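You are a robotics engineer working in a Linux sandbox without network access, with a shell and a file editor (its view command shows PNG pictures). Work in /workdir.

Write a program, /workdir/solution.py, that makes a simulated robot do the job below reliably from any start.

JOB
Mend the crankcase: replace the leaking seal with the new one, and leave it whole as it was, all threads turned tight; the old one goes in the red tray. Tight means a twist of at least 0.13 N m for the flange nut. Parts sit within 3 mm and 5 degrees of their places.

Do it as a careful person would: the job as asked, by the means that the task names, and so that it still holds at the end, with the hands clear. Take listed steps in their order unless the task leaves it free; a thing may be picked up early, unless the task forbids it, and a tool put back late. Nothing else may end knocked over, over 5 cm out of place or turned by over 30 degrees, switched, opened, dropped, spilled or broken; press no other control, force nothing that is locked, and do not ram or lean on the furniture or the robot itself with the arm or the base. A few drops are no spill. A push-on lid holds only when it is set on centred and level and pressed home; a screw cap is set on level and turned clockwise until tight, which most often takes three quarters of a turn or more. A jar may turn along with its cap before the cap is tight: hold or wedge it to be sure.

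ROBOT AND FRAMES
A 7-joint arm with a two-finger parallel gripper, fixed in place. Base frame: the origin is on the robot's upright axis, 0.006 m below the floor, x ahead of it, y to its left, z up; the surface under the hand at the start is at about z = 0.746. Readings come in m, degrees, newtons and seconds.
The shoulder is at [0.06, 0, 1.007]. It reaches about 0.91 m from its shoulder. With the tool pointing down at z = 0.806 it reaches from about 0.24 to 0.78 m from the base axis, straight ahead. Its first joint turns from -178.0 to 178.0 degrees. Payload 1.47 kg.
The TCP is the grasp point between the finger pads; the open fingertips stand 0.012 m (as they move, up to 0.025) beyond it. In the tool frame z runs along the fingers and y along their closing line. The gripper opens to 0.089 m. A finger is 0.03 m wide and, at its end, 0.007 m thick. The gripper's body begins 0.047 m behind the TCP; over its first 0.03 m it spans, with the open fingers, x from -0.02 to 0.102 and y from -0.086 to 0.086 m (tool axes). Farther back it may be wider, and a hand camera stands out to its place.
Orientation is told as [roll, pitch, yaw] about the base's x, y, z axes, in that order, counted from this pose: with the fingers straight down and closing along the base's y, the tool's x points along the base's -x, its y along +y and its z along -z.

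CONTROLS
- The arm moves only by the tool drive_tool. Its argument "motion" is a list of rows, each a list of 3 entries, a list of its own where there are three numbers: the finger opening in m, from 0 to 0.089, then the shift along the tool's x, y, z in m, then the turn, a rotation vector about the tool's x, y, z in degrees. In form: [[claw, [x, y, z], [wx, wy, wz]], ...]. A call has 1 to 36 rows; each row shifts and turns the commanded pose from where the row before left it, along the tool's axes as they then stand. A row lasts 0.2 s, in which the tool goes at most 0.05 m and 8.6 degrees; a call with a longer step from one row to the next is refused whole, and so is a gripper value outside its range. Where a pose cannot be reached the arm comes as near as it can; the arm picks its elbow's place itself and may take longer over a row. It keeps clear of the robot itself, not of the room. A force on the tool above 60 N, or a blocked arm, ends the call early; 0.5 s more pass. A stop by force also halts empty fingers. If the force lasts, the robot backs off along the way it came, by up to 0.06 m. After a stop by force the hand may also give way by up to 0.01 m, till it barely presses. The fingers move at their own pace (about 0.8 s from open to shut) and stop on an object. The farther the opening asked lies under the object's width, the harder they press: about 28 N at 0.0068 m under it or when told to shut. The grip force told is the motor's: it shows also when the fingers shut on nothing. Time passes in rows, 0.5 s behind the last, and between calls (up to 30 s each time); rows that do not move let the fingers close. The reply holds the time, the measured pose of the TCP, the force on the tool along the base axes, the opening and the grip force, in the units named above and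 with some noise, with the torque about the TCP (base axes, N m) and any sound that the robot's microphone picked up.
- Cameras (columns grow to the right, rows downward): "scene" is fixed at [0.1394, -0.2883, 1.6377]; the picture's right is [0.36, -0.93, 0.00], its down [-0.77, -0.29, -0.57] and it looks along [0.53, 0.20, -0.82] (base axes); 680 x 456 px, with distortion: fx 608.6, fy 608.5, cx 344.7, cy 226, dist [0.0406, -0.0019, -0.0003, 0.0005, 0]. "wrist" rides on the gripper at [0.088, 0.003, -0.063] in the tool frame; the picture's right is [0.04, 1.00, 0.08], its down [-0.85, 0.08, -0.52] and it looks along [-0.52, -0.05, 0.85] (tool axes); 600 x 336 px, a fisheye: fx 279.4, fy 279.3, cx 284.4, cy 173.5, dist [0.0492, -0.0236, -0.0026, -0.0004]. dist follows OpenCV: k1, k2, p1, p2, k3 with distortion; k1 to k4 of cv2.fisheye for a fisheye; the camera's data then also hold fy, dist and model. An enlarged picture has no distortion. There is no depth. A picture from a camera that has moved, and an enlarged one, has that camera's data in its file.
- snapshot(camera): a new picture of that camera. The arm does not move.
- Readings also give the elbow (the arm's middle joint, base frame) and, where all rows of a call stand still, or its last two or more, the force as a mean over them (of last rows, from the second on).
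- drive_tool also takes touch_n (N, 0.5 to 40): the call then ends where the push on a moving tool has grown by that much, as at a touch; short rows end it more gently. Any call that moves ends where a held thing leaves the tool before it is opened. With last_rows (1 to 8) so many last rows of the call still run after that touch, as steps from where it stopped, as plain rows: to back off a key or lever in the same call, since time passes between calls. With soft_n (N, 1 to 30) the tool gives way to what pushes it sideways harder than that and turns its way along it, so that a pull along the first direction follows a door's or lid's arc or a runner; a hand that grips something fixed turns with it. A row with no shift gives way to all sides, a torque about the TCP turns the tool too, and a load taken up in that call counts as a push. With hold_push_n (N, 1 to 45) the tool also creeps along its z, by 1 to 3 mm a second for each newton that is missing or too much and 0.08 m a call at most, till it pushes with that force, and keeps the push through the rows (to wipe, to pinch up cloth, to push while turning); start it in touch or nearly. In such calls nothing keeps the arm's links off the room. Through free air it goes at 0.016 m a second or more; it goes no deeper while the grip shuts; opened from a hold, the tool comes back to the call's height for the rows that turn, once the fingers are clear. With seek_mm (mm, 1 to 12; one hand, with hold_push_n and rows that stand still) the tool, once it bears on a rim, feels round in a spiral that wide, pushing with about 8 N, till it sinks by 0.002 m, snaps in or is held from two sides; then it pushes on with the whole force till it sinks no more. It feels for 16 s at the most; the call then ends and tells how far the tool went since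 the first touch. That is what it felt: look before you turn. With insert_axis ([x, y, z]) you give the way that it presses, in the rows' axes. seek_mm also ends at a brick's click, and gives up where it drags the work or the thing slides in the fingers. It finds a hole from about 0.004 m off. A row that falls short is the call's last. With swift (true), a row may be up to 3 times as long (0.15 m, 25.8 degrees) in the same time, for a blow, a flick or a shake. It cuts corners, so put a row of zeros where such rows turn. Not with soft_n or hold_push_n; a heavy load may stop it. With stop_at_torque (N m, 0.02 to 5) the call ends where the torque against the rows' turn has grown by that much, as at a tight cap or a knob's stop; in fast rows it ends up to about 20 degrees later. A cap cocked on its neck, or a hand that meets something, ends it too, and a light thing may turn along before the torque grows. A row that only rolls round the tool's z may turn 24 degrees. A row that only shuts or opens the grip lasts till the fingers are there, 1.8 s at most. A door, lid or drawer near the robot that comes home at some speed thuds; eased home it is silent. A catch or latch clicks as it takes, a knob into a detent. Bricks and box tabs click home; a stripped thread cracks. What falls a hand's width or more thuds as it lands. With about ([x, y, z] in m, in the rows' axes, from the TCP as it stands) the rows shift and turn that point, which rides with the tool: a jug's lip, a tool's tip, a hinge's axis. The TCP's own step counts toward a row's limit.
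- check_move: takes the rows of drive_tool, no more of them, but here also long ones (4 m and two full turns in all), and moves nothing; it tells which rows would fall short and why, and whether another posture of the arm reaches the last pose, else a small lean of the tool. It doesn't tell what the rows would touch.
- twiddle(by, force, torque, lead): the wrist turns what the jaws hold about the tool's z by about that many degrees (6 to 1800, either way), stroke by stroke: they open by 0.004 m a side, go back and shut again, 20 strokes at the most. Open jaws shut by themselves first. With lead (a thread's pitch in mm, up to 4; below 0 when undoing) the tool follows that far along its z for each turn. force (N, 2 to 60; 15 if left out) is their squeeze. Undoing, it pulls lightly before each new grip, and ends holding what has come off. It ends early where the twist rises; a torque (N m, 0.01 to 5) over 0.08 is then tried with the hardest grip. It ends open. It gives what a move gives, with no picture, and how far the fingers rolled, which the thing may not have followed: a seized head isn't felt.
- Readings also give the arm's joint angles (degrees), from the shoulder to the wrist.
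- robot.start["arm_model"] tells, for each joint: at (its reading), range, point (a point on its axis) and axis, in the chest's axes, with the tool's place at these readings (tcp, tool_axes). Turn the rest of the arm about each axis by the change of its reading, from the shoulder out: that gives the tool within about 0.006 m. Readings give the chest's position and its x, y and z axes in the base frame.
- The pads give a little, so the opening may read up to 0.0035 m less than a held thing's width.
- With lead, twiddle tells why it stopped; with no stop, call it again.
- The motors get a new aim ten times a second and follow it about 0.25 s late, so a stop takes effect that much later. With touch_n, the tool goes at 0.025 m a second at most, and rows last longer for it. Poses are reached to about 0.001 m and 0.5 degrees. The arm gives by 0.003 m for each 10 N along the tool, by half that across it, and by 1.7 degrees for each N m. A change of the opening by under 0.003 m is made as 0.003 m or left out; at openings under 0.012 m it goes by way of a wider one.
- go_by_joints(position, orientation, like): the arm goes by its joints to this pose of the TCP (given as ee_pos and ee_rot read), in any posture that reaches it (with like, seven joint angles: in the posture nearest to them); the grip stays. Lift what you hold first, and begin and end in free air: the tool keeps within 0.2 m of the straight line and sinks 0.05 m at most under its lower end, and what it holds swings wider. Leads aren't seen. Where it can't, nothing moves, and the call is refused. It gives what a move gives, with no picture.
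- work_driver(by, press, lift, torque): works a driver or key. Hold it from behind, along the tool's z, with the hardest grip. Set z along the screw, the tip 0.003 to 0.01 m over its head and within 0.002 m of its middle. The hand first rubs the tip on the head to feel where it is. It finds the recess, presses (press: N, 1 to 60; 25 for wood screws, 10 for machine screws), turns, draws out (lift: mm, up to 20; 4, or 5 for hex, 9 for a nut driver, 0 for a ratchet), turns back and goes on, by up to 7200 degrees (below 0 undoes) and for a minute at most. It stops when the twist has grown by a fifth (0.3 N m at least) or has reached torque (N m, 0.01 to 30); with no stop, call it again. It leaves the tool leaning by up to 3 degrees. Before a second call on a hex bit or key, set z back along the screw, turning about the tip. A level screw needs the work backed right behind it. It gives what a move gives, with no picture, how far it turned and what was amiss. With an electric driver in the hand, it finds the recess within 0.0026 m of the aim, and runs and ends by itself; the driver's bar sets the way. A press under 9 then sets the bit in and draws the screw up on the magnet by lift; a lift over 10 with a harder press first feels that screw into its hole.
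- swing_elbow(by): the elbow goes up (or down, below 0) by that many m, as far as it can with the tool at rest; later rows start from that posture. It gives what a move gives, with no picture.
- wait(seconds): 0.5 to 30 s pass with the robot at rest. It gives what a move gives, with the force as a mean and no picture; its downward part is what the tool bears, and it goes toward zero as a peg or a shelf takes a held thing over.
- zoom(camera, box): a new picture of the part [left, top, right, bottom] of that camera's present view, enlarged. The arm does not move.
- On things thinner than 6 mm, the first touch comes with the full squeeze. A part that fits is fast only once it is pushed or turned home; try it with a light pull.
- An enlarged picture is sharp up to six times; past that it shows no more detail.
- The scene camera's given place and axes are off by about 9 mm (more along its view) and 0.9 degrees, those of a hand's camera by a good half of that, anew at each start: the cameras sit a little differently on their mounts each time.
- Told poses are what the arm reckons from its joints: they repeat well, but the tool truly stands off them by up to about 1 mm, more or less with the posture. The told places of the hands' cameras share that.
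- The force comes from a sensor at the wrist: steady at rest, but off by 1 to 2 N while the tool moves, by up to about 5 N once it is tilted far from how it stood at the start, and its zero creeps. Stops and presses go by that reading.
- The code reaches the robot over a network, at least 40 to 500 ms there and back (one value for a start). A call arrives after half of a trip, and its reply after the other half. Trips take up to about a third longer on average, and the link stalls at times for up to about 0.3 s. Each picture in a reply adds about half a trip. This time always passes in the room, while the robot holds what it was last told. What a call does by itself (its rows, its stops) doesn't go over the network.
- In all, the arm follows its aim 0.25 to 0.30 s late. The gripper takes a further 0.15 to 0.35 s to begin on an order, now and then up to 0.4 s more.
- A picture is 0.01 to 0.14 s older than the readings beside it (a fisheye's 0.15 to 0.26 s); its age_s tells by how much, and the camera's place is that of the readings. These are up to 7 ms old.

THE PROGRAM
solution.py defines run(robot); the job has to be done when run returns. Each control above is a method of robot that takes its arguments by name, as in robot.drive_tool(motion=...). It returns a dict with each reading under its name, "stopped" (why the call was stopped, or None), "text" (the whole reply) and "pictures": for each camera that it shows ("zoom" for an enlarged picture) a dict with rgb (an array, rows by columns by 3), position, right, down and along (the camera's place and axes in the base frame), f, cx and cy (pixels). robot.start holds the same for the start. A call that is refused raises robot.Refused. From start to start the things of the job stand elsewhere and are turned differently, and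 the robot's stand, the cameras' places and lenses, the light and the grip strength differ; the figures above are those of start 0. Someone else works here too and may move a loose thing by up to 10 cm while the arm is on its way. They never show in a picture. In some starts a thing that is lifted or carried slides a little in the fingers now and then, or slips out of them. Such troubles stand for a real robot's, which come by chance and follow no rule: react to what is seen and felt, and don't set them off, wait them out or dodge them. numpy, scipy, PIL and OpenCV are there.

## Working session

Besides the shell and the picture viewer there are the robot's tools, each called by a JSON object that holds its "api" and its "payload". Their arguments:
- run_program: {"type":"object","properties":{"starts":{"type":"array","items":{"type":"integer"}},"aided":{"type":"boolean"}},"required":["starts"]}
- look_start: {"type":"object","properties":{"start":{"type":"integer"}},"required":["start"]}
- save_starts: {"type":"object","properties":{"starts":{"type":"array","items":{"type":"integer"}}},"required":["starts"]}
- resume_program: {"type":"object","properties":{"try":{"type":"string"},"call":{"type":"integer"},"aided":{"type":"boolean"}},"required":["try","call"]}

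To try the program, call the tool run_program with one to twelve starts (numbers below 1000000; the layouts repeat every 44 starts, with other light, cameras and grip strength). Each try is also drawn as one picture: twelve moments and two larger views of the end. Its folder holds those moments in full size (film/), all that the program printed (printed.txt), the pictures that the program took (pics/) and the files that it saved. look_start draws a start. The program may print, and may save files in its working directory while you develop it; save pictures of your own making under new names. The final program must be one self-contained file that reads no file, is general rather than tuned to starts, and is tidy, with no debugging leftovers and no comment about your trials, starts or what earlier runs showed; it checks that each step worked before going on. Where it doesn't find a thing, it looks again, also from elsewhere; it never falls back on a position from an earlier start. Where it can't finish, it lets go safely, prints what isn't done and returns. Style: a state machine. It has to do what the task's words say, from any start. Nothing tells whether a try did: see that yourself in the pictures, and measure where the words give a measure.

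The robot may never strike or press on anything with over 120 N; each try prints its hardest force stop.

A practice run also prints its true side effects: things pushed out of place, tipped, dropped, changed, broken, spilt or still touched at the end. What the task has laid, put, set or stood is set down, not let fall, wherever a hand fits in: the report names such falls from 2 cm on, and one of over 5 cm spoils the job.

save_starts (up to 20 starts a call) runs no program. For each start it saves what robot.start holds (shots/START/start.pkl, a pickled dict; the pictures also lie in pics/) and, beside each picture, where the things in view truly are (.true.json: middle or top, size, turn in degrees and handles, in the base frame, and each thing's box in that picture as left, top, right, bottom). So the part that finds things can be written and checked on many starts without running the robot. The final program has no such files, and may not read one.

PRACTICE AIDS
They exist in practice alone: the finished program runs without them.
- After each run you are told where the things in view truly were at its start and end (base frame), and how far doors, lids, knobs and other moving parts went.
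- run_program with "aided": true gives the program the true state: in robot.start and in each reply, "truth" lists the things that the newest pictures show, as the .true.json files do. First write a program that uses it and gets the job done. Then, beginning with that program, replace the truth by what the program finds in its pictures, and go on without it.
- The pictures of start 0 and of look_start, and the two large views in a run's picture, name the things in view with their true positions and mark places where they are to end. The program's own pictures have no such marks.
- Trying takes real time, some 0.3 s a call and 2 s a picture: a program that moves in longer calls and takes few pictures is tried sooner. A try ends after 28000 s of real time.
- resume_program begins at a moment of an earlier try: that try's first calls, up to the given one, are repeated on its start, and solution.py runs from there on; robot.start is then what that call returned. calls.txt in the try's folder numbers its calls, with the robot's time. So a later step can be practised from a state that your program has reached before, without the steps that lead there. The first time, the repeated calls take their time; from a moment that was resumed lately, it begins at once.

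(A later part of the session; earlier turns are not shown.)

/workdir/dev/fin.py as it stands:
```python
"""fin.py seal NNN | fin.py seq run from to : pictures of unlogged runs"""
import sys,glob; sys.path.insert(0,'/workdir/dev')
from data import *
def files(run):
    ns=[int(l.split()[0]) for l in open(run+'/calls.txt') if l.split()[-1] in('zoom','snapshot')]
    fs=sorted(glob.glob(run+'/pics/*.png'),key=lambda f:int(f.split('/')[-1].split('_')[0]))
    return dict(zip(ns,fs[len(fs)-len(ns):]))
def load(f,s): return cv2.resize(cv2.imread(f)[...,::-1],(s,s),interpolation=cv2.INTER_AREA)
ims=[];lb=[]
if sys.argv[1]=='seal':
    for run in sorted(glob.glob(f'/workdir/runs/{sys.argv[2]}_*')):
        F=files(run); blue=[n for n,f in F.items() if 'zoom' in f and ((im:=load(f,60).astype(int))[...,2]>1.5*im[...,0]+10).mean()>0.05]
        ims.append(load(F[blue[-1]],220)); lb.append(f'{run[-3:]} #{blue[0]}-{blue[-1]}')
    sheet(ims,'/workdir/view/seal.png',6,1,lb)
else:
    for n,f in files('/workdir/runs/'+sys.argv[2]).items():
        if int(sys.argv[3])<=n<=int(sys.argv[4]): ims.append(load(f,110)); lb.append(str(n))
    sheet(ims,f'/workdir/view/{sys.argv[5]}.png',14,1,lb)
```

{"api": "run_program", "payload": {"starts": [168,169,170,171,172,173,174,175,176,177,178,179]}}

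```text
start 168: the program ran to its end; ended at 1827 s after 551 calls; force stops 0; side effects: none; picture: runs/045_start168/film.png
truly, at the start (base frame, m): splash shield middle [0.681, -0.12, 0.807], turned -89.0 degrees; three-legged pump middle [0.703, -0.12, 0.851], turned -89.0 degrees; steel spacer middle [0.766, -0.119, 0.815], turned -89.0 degrees; steel spacer middle [0.638, -0.047, 0.815], turned -89.0 degrees; steel spacer middle [0.639, -0.195, 0.815], turned -89.0 degrees; new seal middle [0.643, -0.335, 0.737], turned 141.0 degrees; flange nut middle [0.766, -0.119, 0.823], turned -89.0 degrees; flange nut middle [0.638, -0.047, 0.823], turned -89.0 degrees; flange nut middle [0.639, -0.195, 0.823], turned -89.0 degrees; red tray top [0.755, 0.125, 0.734], turned -110.0 degrees
truly, at the end (base frame, m): splash shield middle [0.682, -0.12, 0.807], turned -90.0 degrees; three-legged pump middle [0.702, -0.12, 0.851], turned -90.0 degrees; steel spacer middle [0.767, -0.119, 0.814], turned -90.0 degrees; steel spacer middle [0.637, -0.047, 0.814], turned -94.0 degrees; steel spacer middle [0.64, -0.195, 0.814], turned -86.0 degrees; flange nut middle [0.766, -0.119, 0.823], turned -73.0 degrees; flange nut middle [0.638, -0.047, 0.823], turned -75.0 degrees; flange nut middle [0.639, -0.195, 0.823], turned -79.0 degrees; leaking seal middle [0.756, 0.124, 0.741], turned -125.0 degrees; red tray top [0.756, 0.125, 0.734], turned -110.0 degrees; peg board middle [0.586, 0.128, 0.737], turned -138.0 degrees
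Trying again: the part slipped out of the fingers.
A nut is tightened with 0.22 N m.
A nut is tightened with 0.23 N m.
A nut is tightened with 0.19 N m.
Done: the new seal is in, the crankcase is whole and tight, the old seal is in the tray.

start 169: the program ran to its end; ended at 1999 s after 569 calls; force stops 0; side effects: none; picture: runs/045_start169/film.png
truly, at the start (base frame, m): splash shield middle [0.5, -0.396, 0.811], turned -131.0 degrees; three-legged pump middle [0.517, -0.411, 0.858], turned -131.0 degrees; steel spacer middle [0.568, -0.456, 0.82], turned -131.0 degrees; steel spacer middle [0.517, -0.307, 0.82], turned -131.0 degrees; steel spacer middle [0.414, -0.426, 0.82], turned -131.0 degrees; new seal middle [0.389, -0.517, 0.737], turned 105.0 degrees; flange nut middle [0.568, -0.456, 0.829], turned -131.0 degrees; flange nut middle [0.517, -0.307, 0.829], turned -131.0 degrees; flange nut middle [0.414, -0.426, 0.829], turned -131.0 degrees; red tray top [0.751, -0.234, 0.734], turned -130.0 degrees
truly, at the end (base frame, m): splash shield middle [0.499, -0.397, 0.811], turned -131.0 degrees; three-legged pump middle [0.517, -0.411, 0.858], turned -131.0 degrees; steel spacer middle [0.568, -0.456, 0.82], turned -135.0 degrees; steel spacer middle [0.517, -0.308, 0.82], turned -132.0 degrees; steel spacer middle [0.413, -0.426, 0.82], turned -135.0 degrees; flange nut middle [0.568, -0.456, 0.829], turned -41.0 degrees; flange nut middle [0.517, -0.307, 0.829], turned -40.0 degrees; flange nut middle [0.414, -0.426, 0.829], turned -38.0 degrees; leaking seal middle [0.752, -0.234, 0.741], turned -150.0 degrees; red tray top [0.751, -0.234, 0.734], turned -130.0 degrees; peg board middle [0.603, -0.166, 0.737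], turned -96.0 degrees
A nut is tightened with 0.19 N m.
A nut is tightened with 0.22 N m.
A nut is tightened with 0.22 N m.
Done: the new seal is in, the crankcase is whole and tight, the old seal is in the tray.

start 170: the program ran to its end; ended at 1579 s after 559 calls; force stops 0; side effects: none; picture: runs/045_start170/film.png
truly, at the start (base frame, m): splash shield middle [0.525, -0.241, 0.829], turned -103.0 degrees; three-legged pump middle [0.547, -0.246, 0.876], turned -103.0 degrees; steel spacer middle [0.612, -0.261, 0.838], turned -103.0 degrees; steel spacer middle [0.498, -0.156, 0.838], turned -103.0 degrees; steel spacer middle [0.465, -0.307, 0.838], turned -103.0 degrees; new seal middle [0.676, -0.228, 0.756], turned -129.0 degrees; flange nut middle [0.612, -0.261, 0.847], turned -103.0 degrees; flange nut middle [0.498, -0.156, 0.847], turned -103.0 degrees; flange nut middle [0.465, -0.307, 0.847], turned -103.0 degrees; red tray top [0.654, 0.007, 0.753], turned -96.0 degrees
truly, at the end (base frame, m): splash shield middle [0.526, -0.241, 0.829], turned -103.0 degrees; three-legged pump middle [0.547, -0.247, 0.876], turned -103.0 degrees; steel spacer middle [0.613, -0.261, 0.838], turned -102.0 degrees; steel spacer middle [0.499, -0.156, 0.838], turned -103.0 degrees; steel spacer middle [0.465, -0.307, 0.838], turned -101.0 degrees; flange nut middle [0.612, -0.261, 0.847], turned -73.0 degrees; flange nut middle [0.498, -0.156, 0.847], turned -73.0 degrees; flange nut middle [0.465, -0.307, 0.847], turned -78.0 degrees; leaking seal middle [0.652, 0.009, 0.76], turned -120.0 degrees; red tray top [0.655, 0.007, 0.753], turned -96.0 degrees; peg board middle [0.502, 0.023, 0.757], turned -95.0 degrees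; red tray middle [0.655, 0.007, 0.76], turned -96.0 degrees
A nut is tightened with 0.23 N m.
A nut is tightened with 0.19 N m.
A nut is tightened with 0.19 N m.
Done: the new seal is in, the crankcase is whole and tight, the old seal is in the tray.

start 171: the program ran to its end; ended at 1721 s after 564 calls; force stops 0; side effects: none; picture: runs/045_start171/film.png
truly, at the start (base frame, m): splash shield middle [0.558, -0.142, 0.819], turned -86.0 degrees; three-legged pump middle [0.58, -0.14, 0.865], turned -86.0 degrees; steel spacer middle [0.647, -0.135, 0.828], turned -86.0 degrees; steel spacer middle [0.508, -0.068, 0.828], turned -86.0 degrees; steel spacer middle [0.519, -0.222, 0.828], turned -86.0 degrees; new seal middle [0.46, -0.326, 0.746], turned 133.0 degrees; flange nut middle [0.647, -0.135, 0.837], turned -86.0 degrees; flange nut middle [0.508, -0.068, 0.837], turned -86.0 degrees; flange nut middle [0.519, -0.222, 0.837], turned -86.0 degrees; red tray top [0.62, 0.134, 0.743], turned -89.0 degrees; peg board middle [0.472, 0.087, 0.747], turned -101.0 degrees
truly, at the end (base frame, m): splash shield middle [0.558, -0.141, 0.819], turned -86.0 degrees; three-legged pump middle [0.58, -0.14, 0.865], turned -86.0 degrees; steel spacer middle [0.648, -0.135, 0.828], turned -86.0 degrees; steel spacer middle [0.508, -0.068, 0.828], turned -90.0 degrees; steel spacer middle [0.52, -0.222, 0.828], turned -81.0 degrees; flange nut middle [0.647, -0.135, 0.837], turned -27.0 degrees; flange nut middle [0.508, -0.068, 0.837], turned -24.0 degrees; flange nut middle [0.519, -0.222, 0.837], turned -23.0 degrees; leaking seal middle [0.62, 0.135, 0.75], turned -105.0 degrees; red tray top [0.621, 0.134, 0.743], turned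 -89.0 degrees; peg board middle [0.472, 0.087, 0.747], turned -101.0 degrees; red tray middle [0.621, 0.134, 0.75], turned -89.0 degrees
A nut is tightened with 0.23 N m.
A nut is tightened with 0.21 N m.
A nut is tightened with 0.19 N m.
Done: the new seal is in, the crankcase is whole and tight, the old seal is in the tray.

start 172: the program ran to its end; ended at 1616 s after 540 calls; force stops 0; side effects: none; picture: runs/045_start172/film.png
truly, at the start (base frame, m): splash shield middle [0.558, -0.135, 0.811], turned -93.0 degrees; three-legged pump middle [0.579, -0.137, 0.856], turned -93.0 degrees; steel spacer middle [0.644, -0.14, 0.819], turned -93.0 degrees; steel spacer middle [0.518, -0.058, 0.819], turned -93.0 degrees; steel spacer middle [0.511, -0.208, 0.819], turned -93.0 degrees; new seal middle [0.454, -0.247, 0.74], turned -54.0 degrees; flange nut middle [0.644, -0.14, 0.828], turned -93.0 degrees; flange nut middle [0.518, -0.058, 0.828], turned -93.0 degrees; flange nut middle [0.511, -0.208, 0.828], turned -93.0 degrees; red tray top [0.673, 0.06, 0.737], turned -105.0 degrees; peg board middle [0.516, 0.148, 0.74], turned -67.0 degrees
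truly, at the end (base frame, m): splash shield middle [0.558, -0.136, 0.811], turned -93.0 degrees; three-legged pump middle [0.579, -0.137, 0.856], turned -93.0 degrees; steel spacer middle [0.644, -0.139, 0.819], turned -93.0 degrees; steel spacer middle [0.519, -0.058, 0.819], turned 10.0 degrees; steel spacer middle [0.51, -0.208, 0.819], turned -90.0 degrees; flange nut middle [0.644, -0.14, 0.828], turned -59.0 degrees; flange nut middle [0.518, -0.058, 0.828], turned -57.0 degrees; flange nut middle [0.511, -0.208, 0.828], turned -61.0 degrees; leaking seal middle [0.674, 0.062, 0.744], turned -120.0 degrees; red tray top [0.673, 0.06, 0.737], turned -105.0 degrees; peg board middle [0.516, 0.148, 0.74], turned -67.0 degrees; red tray middle [0.673, 0.06, 0.745], turned -105.0 degrees
A nut is tightened with 0.22 N m.
A nut is tightened with 0.19 N m.
A nut is tightened with 0.20 N m.
Done: the new seal is in, the crankcase is whole and tight, the old seal is in the tray.

start 173: the program ran to its end; ended at 1846 s after 610 calls; force stops 0; side effects: none; picture: runs/045_start173/film.png
truly, at the start (base frame, m): splash shield middle [0.66, -0.115, 0.825], turned -97.0 degrees; three-legged pump middle [0.681, -0.117, 0.869], turned -97.0 degrees; steel spacer middle [0.744, -0.125, 0.832], turned -97.0 degrees; steel spacer middle [0.626, -0.037, 0.832], turned -97.0 degrees; steel spacer middle [0.609, -0.183, 0.832], turned -97.0 degrees; new seal middle [0.552, -0.091, 0.755], turned -25.0 degrees; flange nut middle [0.744, -0.125, 0.841], turned -97.0 degrees; flange nut middle [0.626, -0.037, 0.841], turned -97.0 degrees; flange nut middle [0.609, -0.183, 0.841], turned -97.0 degrees; red tray top [0.783, 0.114, 0.752],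 turned -112.0 degrees
truly, at the end (base frame, m): splash shield middle [0.66, -0.115, 0.825], turned -97.0 degrees; three-legged pump middle [0.681, -0.117, 0.869], turned -97.0 degrees; steel spacer middle [0.745, -0.125, 0.832], turned -86.0 degrees; steel spacer middle [0.626, -0.037, 0.832], turned -99.0 degrees; steel spacer middle [0.609, -0.184, 0.832], turned -96.0 degrees; flange nut middle [0.744, -0.125, 0.841], turned -63.0 degrees; flange nut middle [0.626, -0.037, 0.841], turned -63.0 degrees; flange nut middle [0.609, -0.183, 0.841], turned -56.0 degrees; leaking seal middle [0.784, 0.113, 0.759], turned -120.0 degrees; red tray top [0.784, 0.114, 0.752], turned -112.0 degrees; peg board middle [0.611, 0.117, 0.755], turned -117.0 degrees
Trying again: the part slipped out of the fingers.
Trying again: the part slipped out of the fingers.
A nut is tightened with 0.20 N m.
A nut is tightened with 0.22 N m.
A nut is tightened with 0.23 N m.
Done: the new seal is in, the crankcase is whole and tight, the old seal is in the tray.

start 174: the program ran to its end; ended at 1535 s after 550 calls; force stops 0; side effects: none; picture: runs/045_start174/film.png
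truly, at the start (base frame, m): splash shield middle [0.667, 0.016, 0.818], turned -85.0 degrees; three-legged pump middle [0.689, 0.018, 0.862], turned -85.0 degrees; steel spacer middle [0.752, 0.023, 0.826], turned -85.0 degrees; steel spacer middle [0.618, 0.085, 0.826], turned -85.0 degrees; steel spacer middle [0.632, -0.062, 0.826], turned -85.0 degrees; new seal middle [0.552, -0.094, 0.749], turned 14.0 degrees; flange nut middle [0.752, 0.023, 0.835], turned -85.0 degrees; flange nut middle [0.618, 0.085, 0.835], turned -85.0 degrees; flange nut middle [0.632, -0.062, 0.835], turned -85.0 degrees; red tray top [0.714, 0.218, 0.746], turned -81.0 degrees
truly, at the end (base frame, m): splash shield middle [0.668, 0.015, 0.818], turned -85.0 degrees; three-legged pump middle [0.688, 0.018, 0.862], turned -85.0 degrees; steel spacer middle [0.753, 0.024, 0.826], turned -85.0 degrees; steel spacer middle [0.619, 0.086, 0.826], turned -86.0 degrees; steel spacer middle [0.632, -0.061, 0.826], turned -84.0 degrees; flange nut middle [0.752, 0.023, 0.835], turned -36.0 degrees; flange nut middle [0.618, 0.085, 0.835], turned -27.0 degrees; flange nut middle [0.632, -0.062, 0.835], turned -29.0 degrees; leaking seal middle [0.715, 0.22, 0.753], turned -105.0 degrees; red tray top [0.714, 0.218, 0.746], turned -81.0 degrees; peg board middle [0.571, 0.252, 0.749], turned -119.0 degrees
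A nut is tightened with 0.23 N m.
A nut is tightened with 0.21 N m.
A nut is tightened with 0.22 N m.
Done: the new seal is in, the crankcase is whole and tight, the old seal is in the tray.

start 175: the program ran to its end; ended at 1724 s after 583 calls; force stops 0; side effects: none; picture: runs/045_start175/film.png
truly, at the start (base frame, m): splash shield middle [0.667, 0.043, 0.816], turned -76.0 degrees; three-legged pump middle [0.689, 0.048, 0.863], turned -76.0 degrees; steel spacer middle [0.756, 0.065, 0.824], turned -76.0 degrees; steel spacer middle [0.603, 0.109, 0.824], turned -76.0 degrees; steel spacer middle [0.642, -0.046, 0.824], turned -76.0 degrees; new seal middle [0.869, -0.01, 0.741], turned -69.0 degrees; flange nut middle [0.756, 0.065, 0.834], turned -76.0 degrees; flange nut middle [0.603, 0.109, 0.834], turned -76.0 degrees; flange nut middle [0.642, -0.046, 0.834], turned -76.0 degrees; red tray top [0.674, 0.307, 0.737], turned -65.0 degrees
truly, at the end (base frame, m): splash shield middle [0.668, 0.043, 0.816], turned -71.0 degrees; three-legged pump middle [0.69, 0.048, 0.863], turned -76.0 degrees; steel spacer middle [0.756, 0.065, 0.824], turned -66.0 degrees; steel spacer middle [0.603, 0.109, 0.824], turned -77.0 degrees; steel spacer middle [0.643, -0.046, 0.824], turned -57.0 degrees; flange nut middle [0.756, 0.065, 0.834], turned -23.0 degrees; flange nut middle [0.603, 0.109, 0.834], turned -20.0 degrees; flange nut middle [0.642, -0.046, 0.834], turned -22.0 degrees; leaking seal middle [0.674, 0.307, 0.744], turned -67.0 degrees; red tray top [0.674, 0.307, 0.737], turned -65.0 degrees; peg board middle [0.495, 0.275, 0.741], turned -45.0 degrees
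Trying again: the part slipped out of the fingers.
Trying again: the part slipped out of the fingers.
A nut is tightened with 0.19 N m.
A nut is tightened with 0.19 N m.
A nut is tightened with 0.22 N m.
Done: the new seal is in, the crankcase is whole and tight, the old seal is in the tray.

start 176: the program ran to its end; ended at 1653 s after 540 calls; force stops 0; side effects: none; picture: runs/045_start176/film.png
truly, at the start (base frame, m): splash shield middle [0.62, -0.192, 0.824], turned -102.0 degrees; three-legged pump middle [0.641, -0.196, 0.87], turned -102.0 degrees; steel spacer middle [0.706, -0.21, 0.833], turned -102.0 degrees; steel spacer middle [0.593, -0.108, 0.833], turned -102.0 degrees; steel spacer middle [0.561, -0.257, 0.833], turned -102.0 degrees; new seal middle [0.4, -0.059, 0.752], turned 88.0 degrees; flange nut middle [0.706, -0.21, 0.842], turned -102.0 degrees; flange nut middle [0.592, -0.108, 0.842], turned -102.0 degrees; flange nut middle [0.561, -0.257, 0.842], turned -102.0 degrees; red tray top [0.74, 0.039, 0.75], turned -105.0 degrees
truly, at the end (base frame, m): splash shield middle [0.62, -0.192, 0.824], turned -102.0 degrees; three-legged pump middle [0.641, -0.197, 0.87], turned -102.0 degrees; steel spacer middle [0.706, -0.211, 0.833], turned -103.0 degrees; steel spacer middle [0.593, -0.107, 0.833], turned -103.0 degrees; steel spacer middle [0.561, -0.258, 0.833], turned -101.0 degrees; flange nut middle [0.706, -0.21, 0.842], turned -73.0 degrees; flange nut middle [0.592, -0.108, 0.842], turned -12.0 degrees; flange nut middle [0.561, -0.257, 0.842], turned -13.0 degrees; leaking seal middle [0.739, 0.041, 0.756], turned -120.0 degrees; red tray top [0.74, 0.039, 0.75], turned -105.0 degrees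; peg board middle [0.592, 0.075, 0.753], turned -89.0 degrees
A nut is tightened with 0.20 N m.
A nut is tightened with 0.22 N m.
A nut is tightened with 0.19 N m.
Done: the new seal is in, the crankcase is whole and tight, the old seal is in the tray.

start 177: the program ran to its end; ended at 1660 s after 555 calls; force stops 0; side effects: none; picture: runs/045_start177/film.png
truly, at the start (base frame, m): splash shield middle [0.566, -0.18, 0.812], turned -101.0 degrees; three-legged pump middle [0.587, -0.184, 0.857], turned -101.0 degrees; steel spacer middle [0.651, -0.196, 0.82], turned -101.0 degrees; steel spacer middle [0.537, -0.098, 0.82], turned -101.0 degrees; steel spacer middle [0.509, -0.246, 0.82], turned -101.0 degrees; new seal middle [0.714, -0.316, 0.741], turned -168.0 degrees; flange nut middle [0.651, -0.196, 0.829], turned -101.0 degrees; flange nut middle [0.537, -0.098, 0.829], turned -101.0 degrees; flange nut middle [0.509, -0.246, 0.829], turned -101.0 degrees; red tray top [0.681, 0.024, 0.739], turned -97.0 degrees
truly, at the end (base frame, m): splash shield middle [0.566, -0.181, 0.812], turned -101.0 degrees; three-legged pump middle [0.587, -0.184, 0.857], turned -101.0 degrees; steel spacer middle [0.651, -0.197, 0.82], turned -101.0 degrees; steel spacer middle [0.537, -0.098, 0.82], turned -103.0 degrees; steel spacer middle [0.508, -0.245, 0.82], turned -98.0 degrees; flange nut middle [0.651, -0.196, 0.829], turned -41.0 degrees; flange nut middle [0.537, -0.098, 0.829], turned -32.0 degrees; flange nut middle [0.509, -0.246, 0.829], turned -35.0 degrees; leaking seal middle [0.681, 0.024, 0.745], turned -105.0 degrees; red tray top [0.681, 0.024, 0.739], turned -97.0 degrees; peg board middle [0.499, 0.055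, 0.742], turned -124.0 degrees; red tray middle [0.681, 0.024, 0.745], turned -97.0 degrees
A nut is tightened with 0.21 N m.
A nut is tightened with 0.21 N m.
Trying again: the fingers slipped round the nut before it was tight.
A nut is tightened with 0.27 N m.
Done: the new seal is in, the crankcase is whole and tight, the old seal is in the tray.

start 178: the program ran to its end; ended at 2047 s after 610 calls; force stops 0; side effects: none; picture: runs/045_start178/film.png
truly, at the start (base frame, m): splash shield middle [0.218, -0.579, 0.822], turned -143.0 degrees; three-legged pump middle [0.231, -0.596, 0.867], turned -143.0 degrees; steel spacer middle [0.271, -0.649, 0.83], turned -143.0 degrees; steel spacer middle [0.252, -0.498, 0.83], turned -143.0 degrees; steel spacer middle [0.131, -0.59, 0.83], turned -143.0 degrees; new seal middle [0.155, -0.714, 0.749], turned -106.0 degrees; flange nut middle [0.271, -0.649, 0.839], turned -143.0 degrees; flange nut middle [0.252, -0.498, 0.839], turned -143.0 degrees; flange nut middle [0.131, -0.59, 0.839], turned -143.0 degrees; red tray top [0.444, -0.485, 0.747], turned -141.0 degrees; peg board middle [0.35, -0.35, 0.75], turned -102.0 degrees; red tray middle [0.444, -0.485, 0.754], turned -141.0 degrees
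truly, at the end (base frame, m): splash shield middle [0.217, -0.579, 0.822], turned -143.0 degrees; three-legged pump middle [0.231, -0.597, 0.867], turned -143.0 degrees; steel spacer middle [0.27, -0.649, 0.83], turned -134.0 degrees; steel spacer middle [0.252, -0.498, 0.83], turned -150.0 degrees; steel spacer middle [0.13, -0.59, 0.83], turned -138.0 degrees; flange nut middle [0.271, -0.649, 0.839], turned -142.0 degrees; flange nut middle [0.252, -0.498, 0.839], turned -26.0 degrees; flange nut middle [0.131, -0.59, 0.839], turned -143.0 degrees; leaking seal middle [0.447, -0.485, 0.754], turned -165.0 degrees; red tray top [0.444, -0.485, 0.747], turned -141.0 degrees; peg board middle [0.35, -0.35, 0.75], turned -102.0 degrees; red tray middle [0.444, -0.485, 0.754], turned -141.0 degrees
Trying again: the part slipped out of the fingers.
A nut is tightened with 0.19 N m.
A nut is tightened with 0.19 N m.
A nut is tightened with 0.20 N m.
Done: the new seal is in, the crankcase is whole and tight, the old seal is in the tray.

start 179: the program ran to its end; ended at 1808 s after 601 calls; force stops 0; side effects: none; picture: runs/045_start179/film.png
truly, at the start (base frame, m): splash shield middle [0.588, -0.079, 0.817], turned -86.0 degrees; three-legged pump middle [0.61, -0.078, 0.863], turned -86.0 degrees; steel spacer middle [0.676, -0.073, 0.825], turned -86.0 degrees; steel spacer middle [0.539, -0.006, 0.825], turned -86.0 degrees; steel spacer middle [0.55, -0.159, 0.825], turned -86.0 degrees; new seal middle [0.48, -0.171, 0.745], turned -72.0 degrees; flange nut middle [0.676, -0.073, 0.834], turned -86.0 degrees; flange nut middle [0.539, -0.006, 0.834], turned -86.0 degrees; flange nut middle [0.55, -0.159, 0.834], turned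 -86.0 degrees; red tray top [0.648, 0.131, 0.742], turned -92.0 degrees
truly, at the end (base frame, m): splash shield middle [0.589, -0.08, 0.817], turned -86.0 degrees; three-legged pump middle [0.61, -0.078, 0.863], turned -86.0 degrees; steel spacer middle [0.677, -0.073, 0.825], turned -86.0 degrees; steel spacer middle [0.54, -0.006, 0.825], turned -87.0 degrees; steel spacer middle [0.549, -0.159, 0.825], turned -85.0 degrees; flange nut middle [0.676, -0.073, 0.834], turned 13.0 degrees; flange nut middle [0.539, -0.006, 0.834], turned 14.0 degrees; flange nut middle [0.55, -0.159, 0.834], turned 12.0 degrees; leaking seal middle [0.648, 0.13, 0.749], turned -121.0 degrees; red tray top [0.649, 0.131, 0.742], turned -92.0 degrees; peg board middle [0.474, 0.212, 0.745], turned -26.0 degrees; red tray middle [0.649, 0.131, 0.749], turned -92.0 degrees
Trying again: the spacer did not come down level with its spot.
A nut is tightened with 0.19 N m.
Trying again: the fingers slipped round the nut before it was tight.
A nut is tightened with 0.20 N m.
A nut is tightened with 0.21 N m.
Done: the new seal is in, the crankcase is whole and tight, the old seal is in the tray.
```

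```bash
cd /workdir && cmp solution.py runs/045_start179/solution.py && cmp solution.py dev/final_v3.py && echo "solution.py is the version that ran"; grep -n -E "open\(|pickle|truth|_log|import os" solution.py; head -12 solution.py | grep import | tr '\n' ';'; cd dev && python3 fin.py seal 045
```

```text
solution.py is the version that ran
from dataclasses import dataclass, replace;from enum import Enum, auto;from functools import lru_cache;from itertools import product;import cv2;import numpy as np;from scipy import ndimage;from scipy.optimize import least_squares;from scipy.spatial.transform import Rotation;
```

View /workdir/view/seal.png

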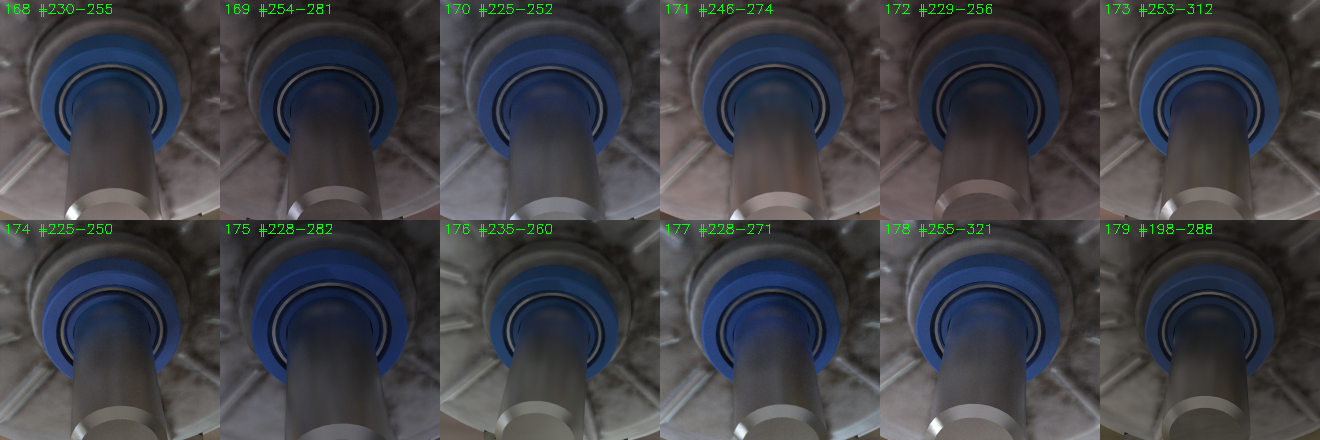

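```bash
cd /workdir/dev && python3 fin.py seq 045_start179 185 270 a && cmp ../solution.py final_v3.py && echo same
```

```text
same
```

View /workdir/view/a.png

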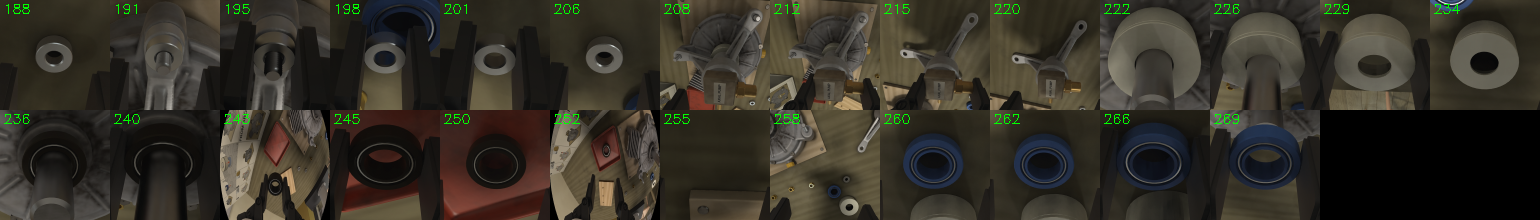

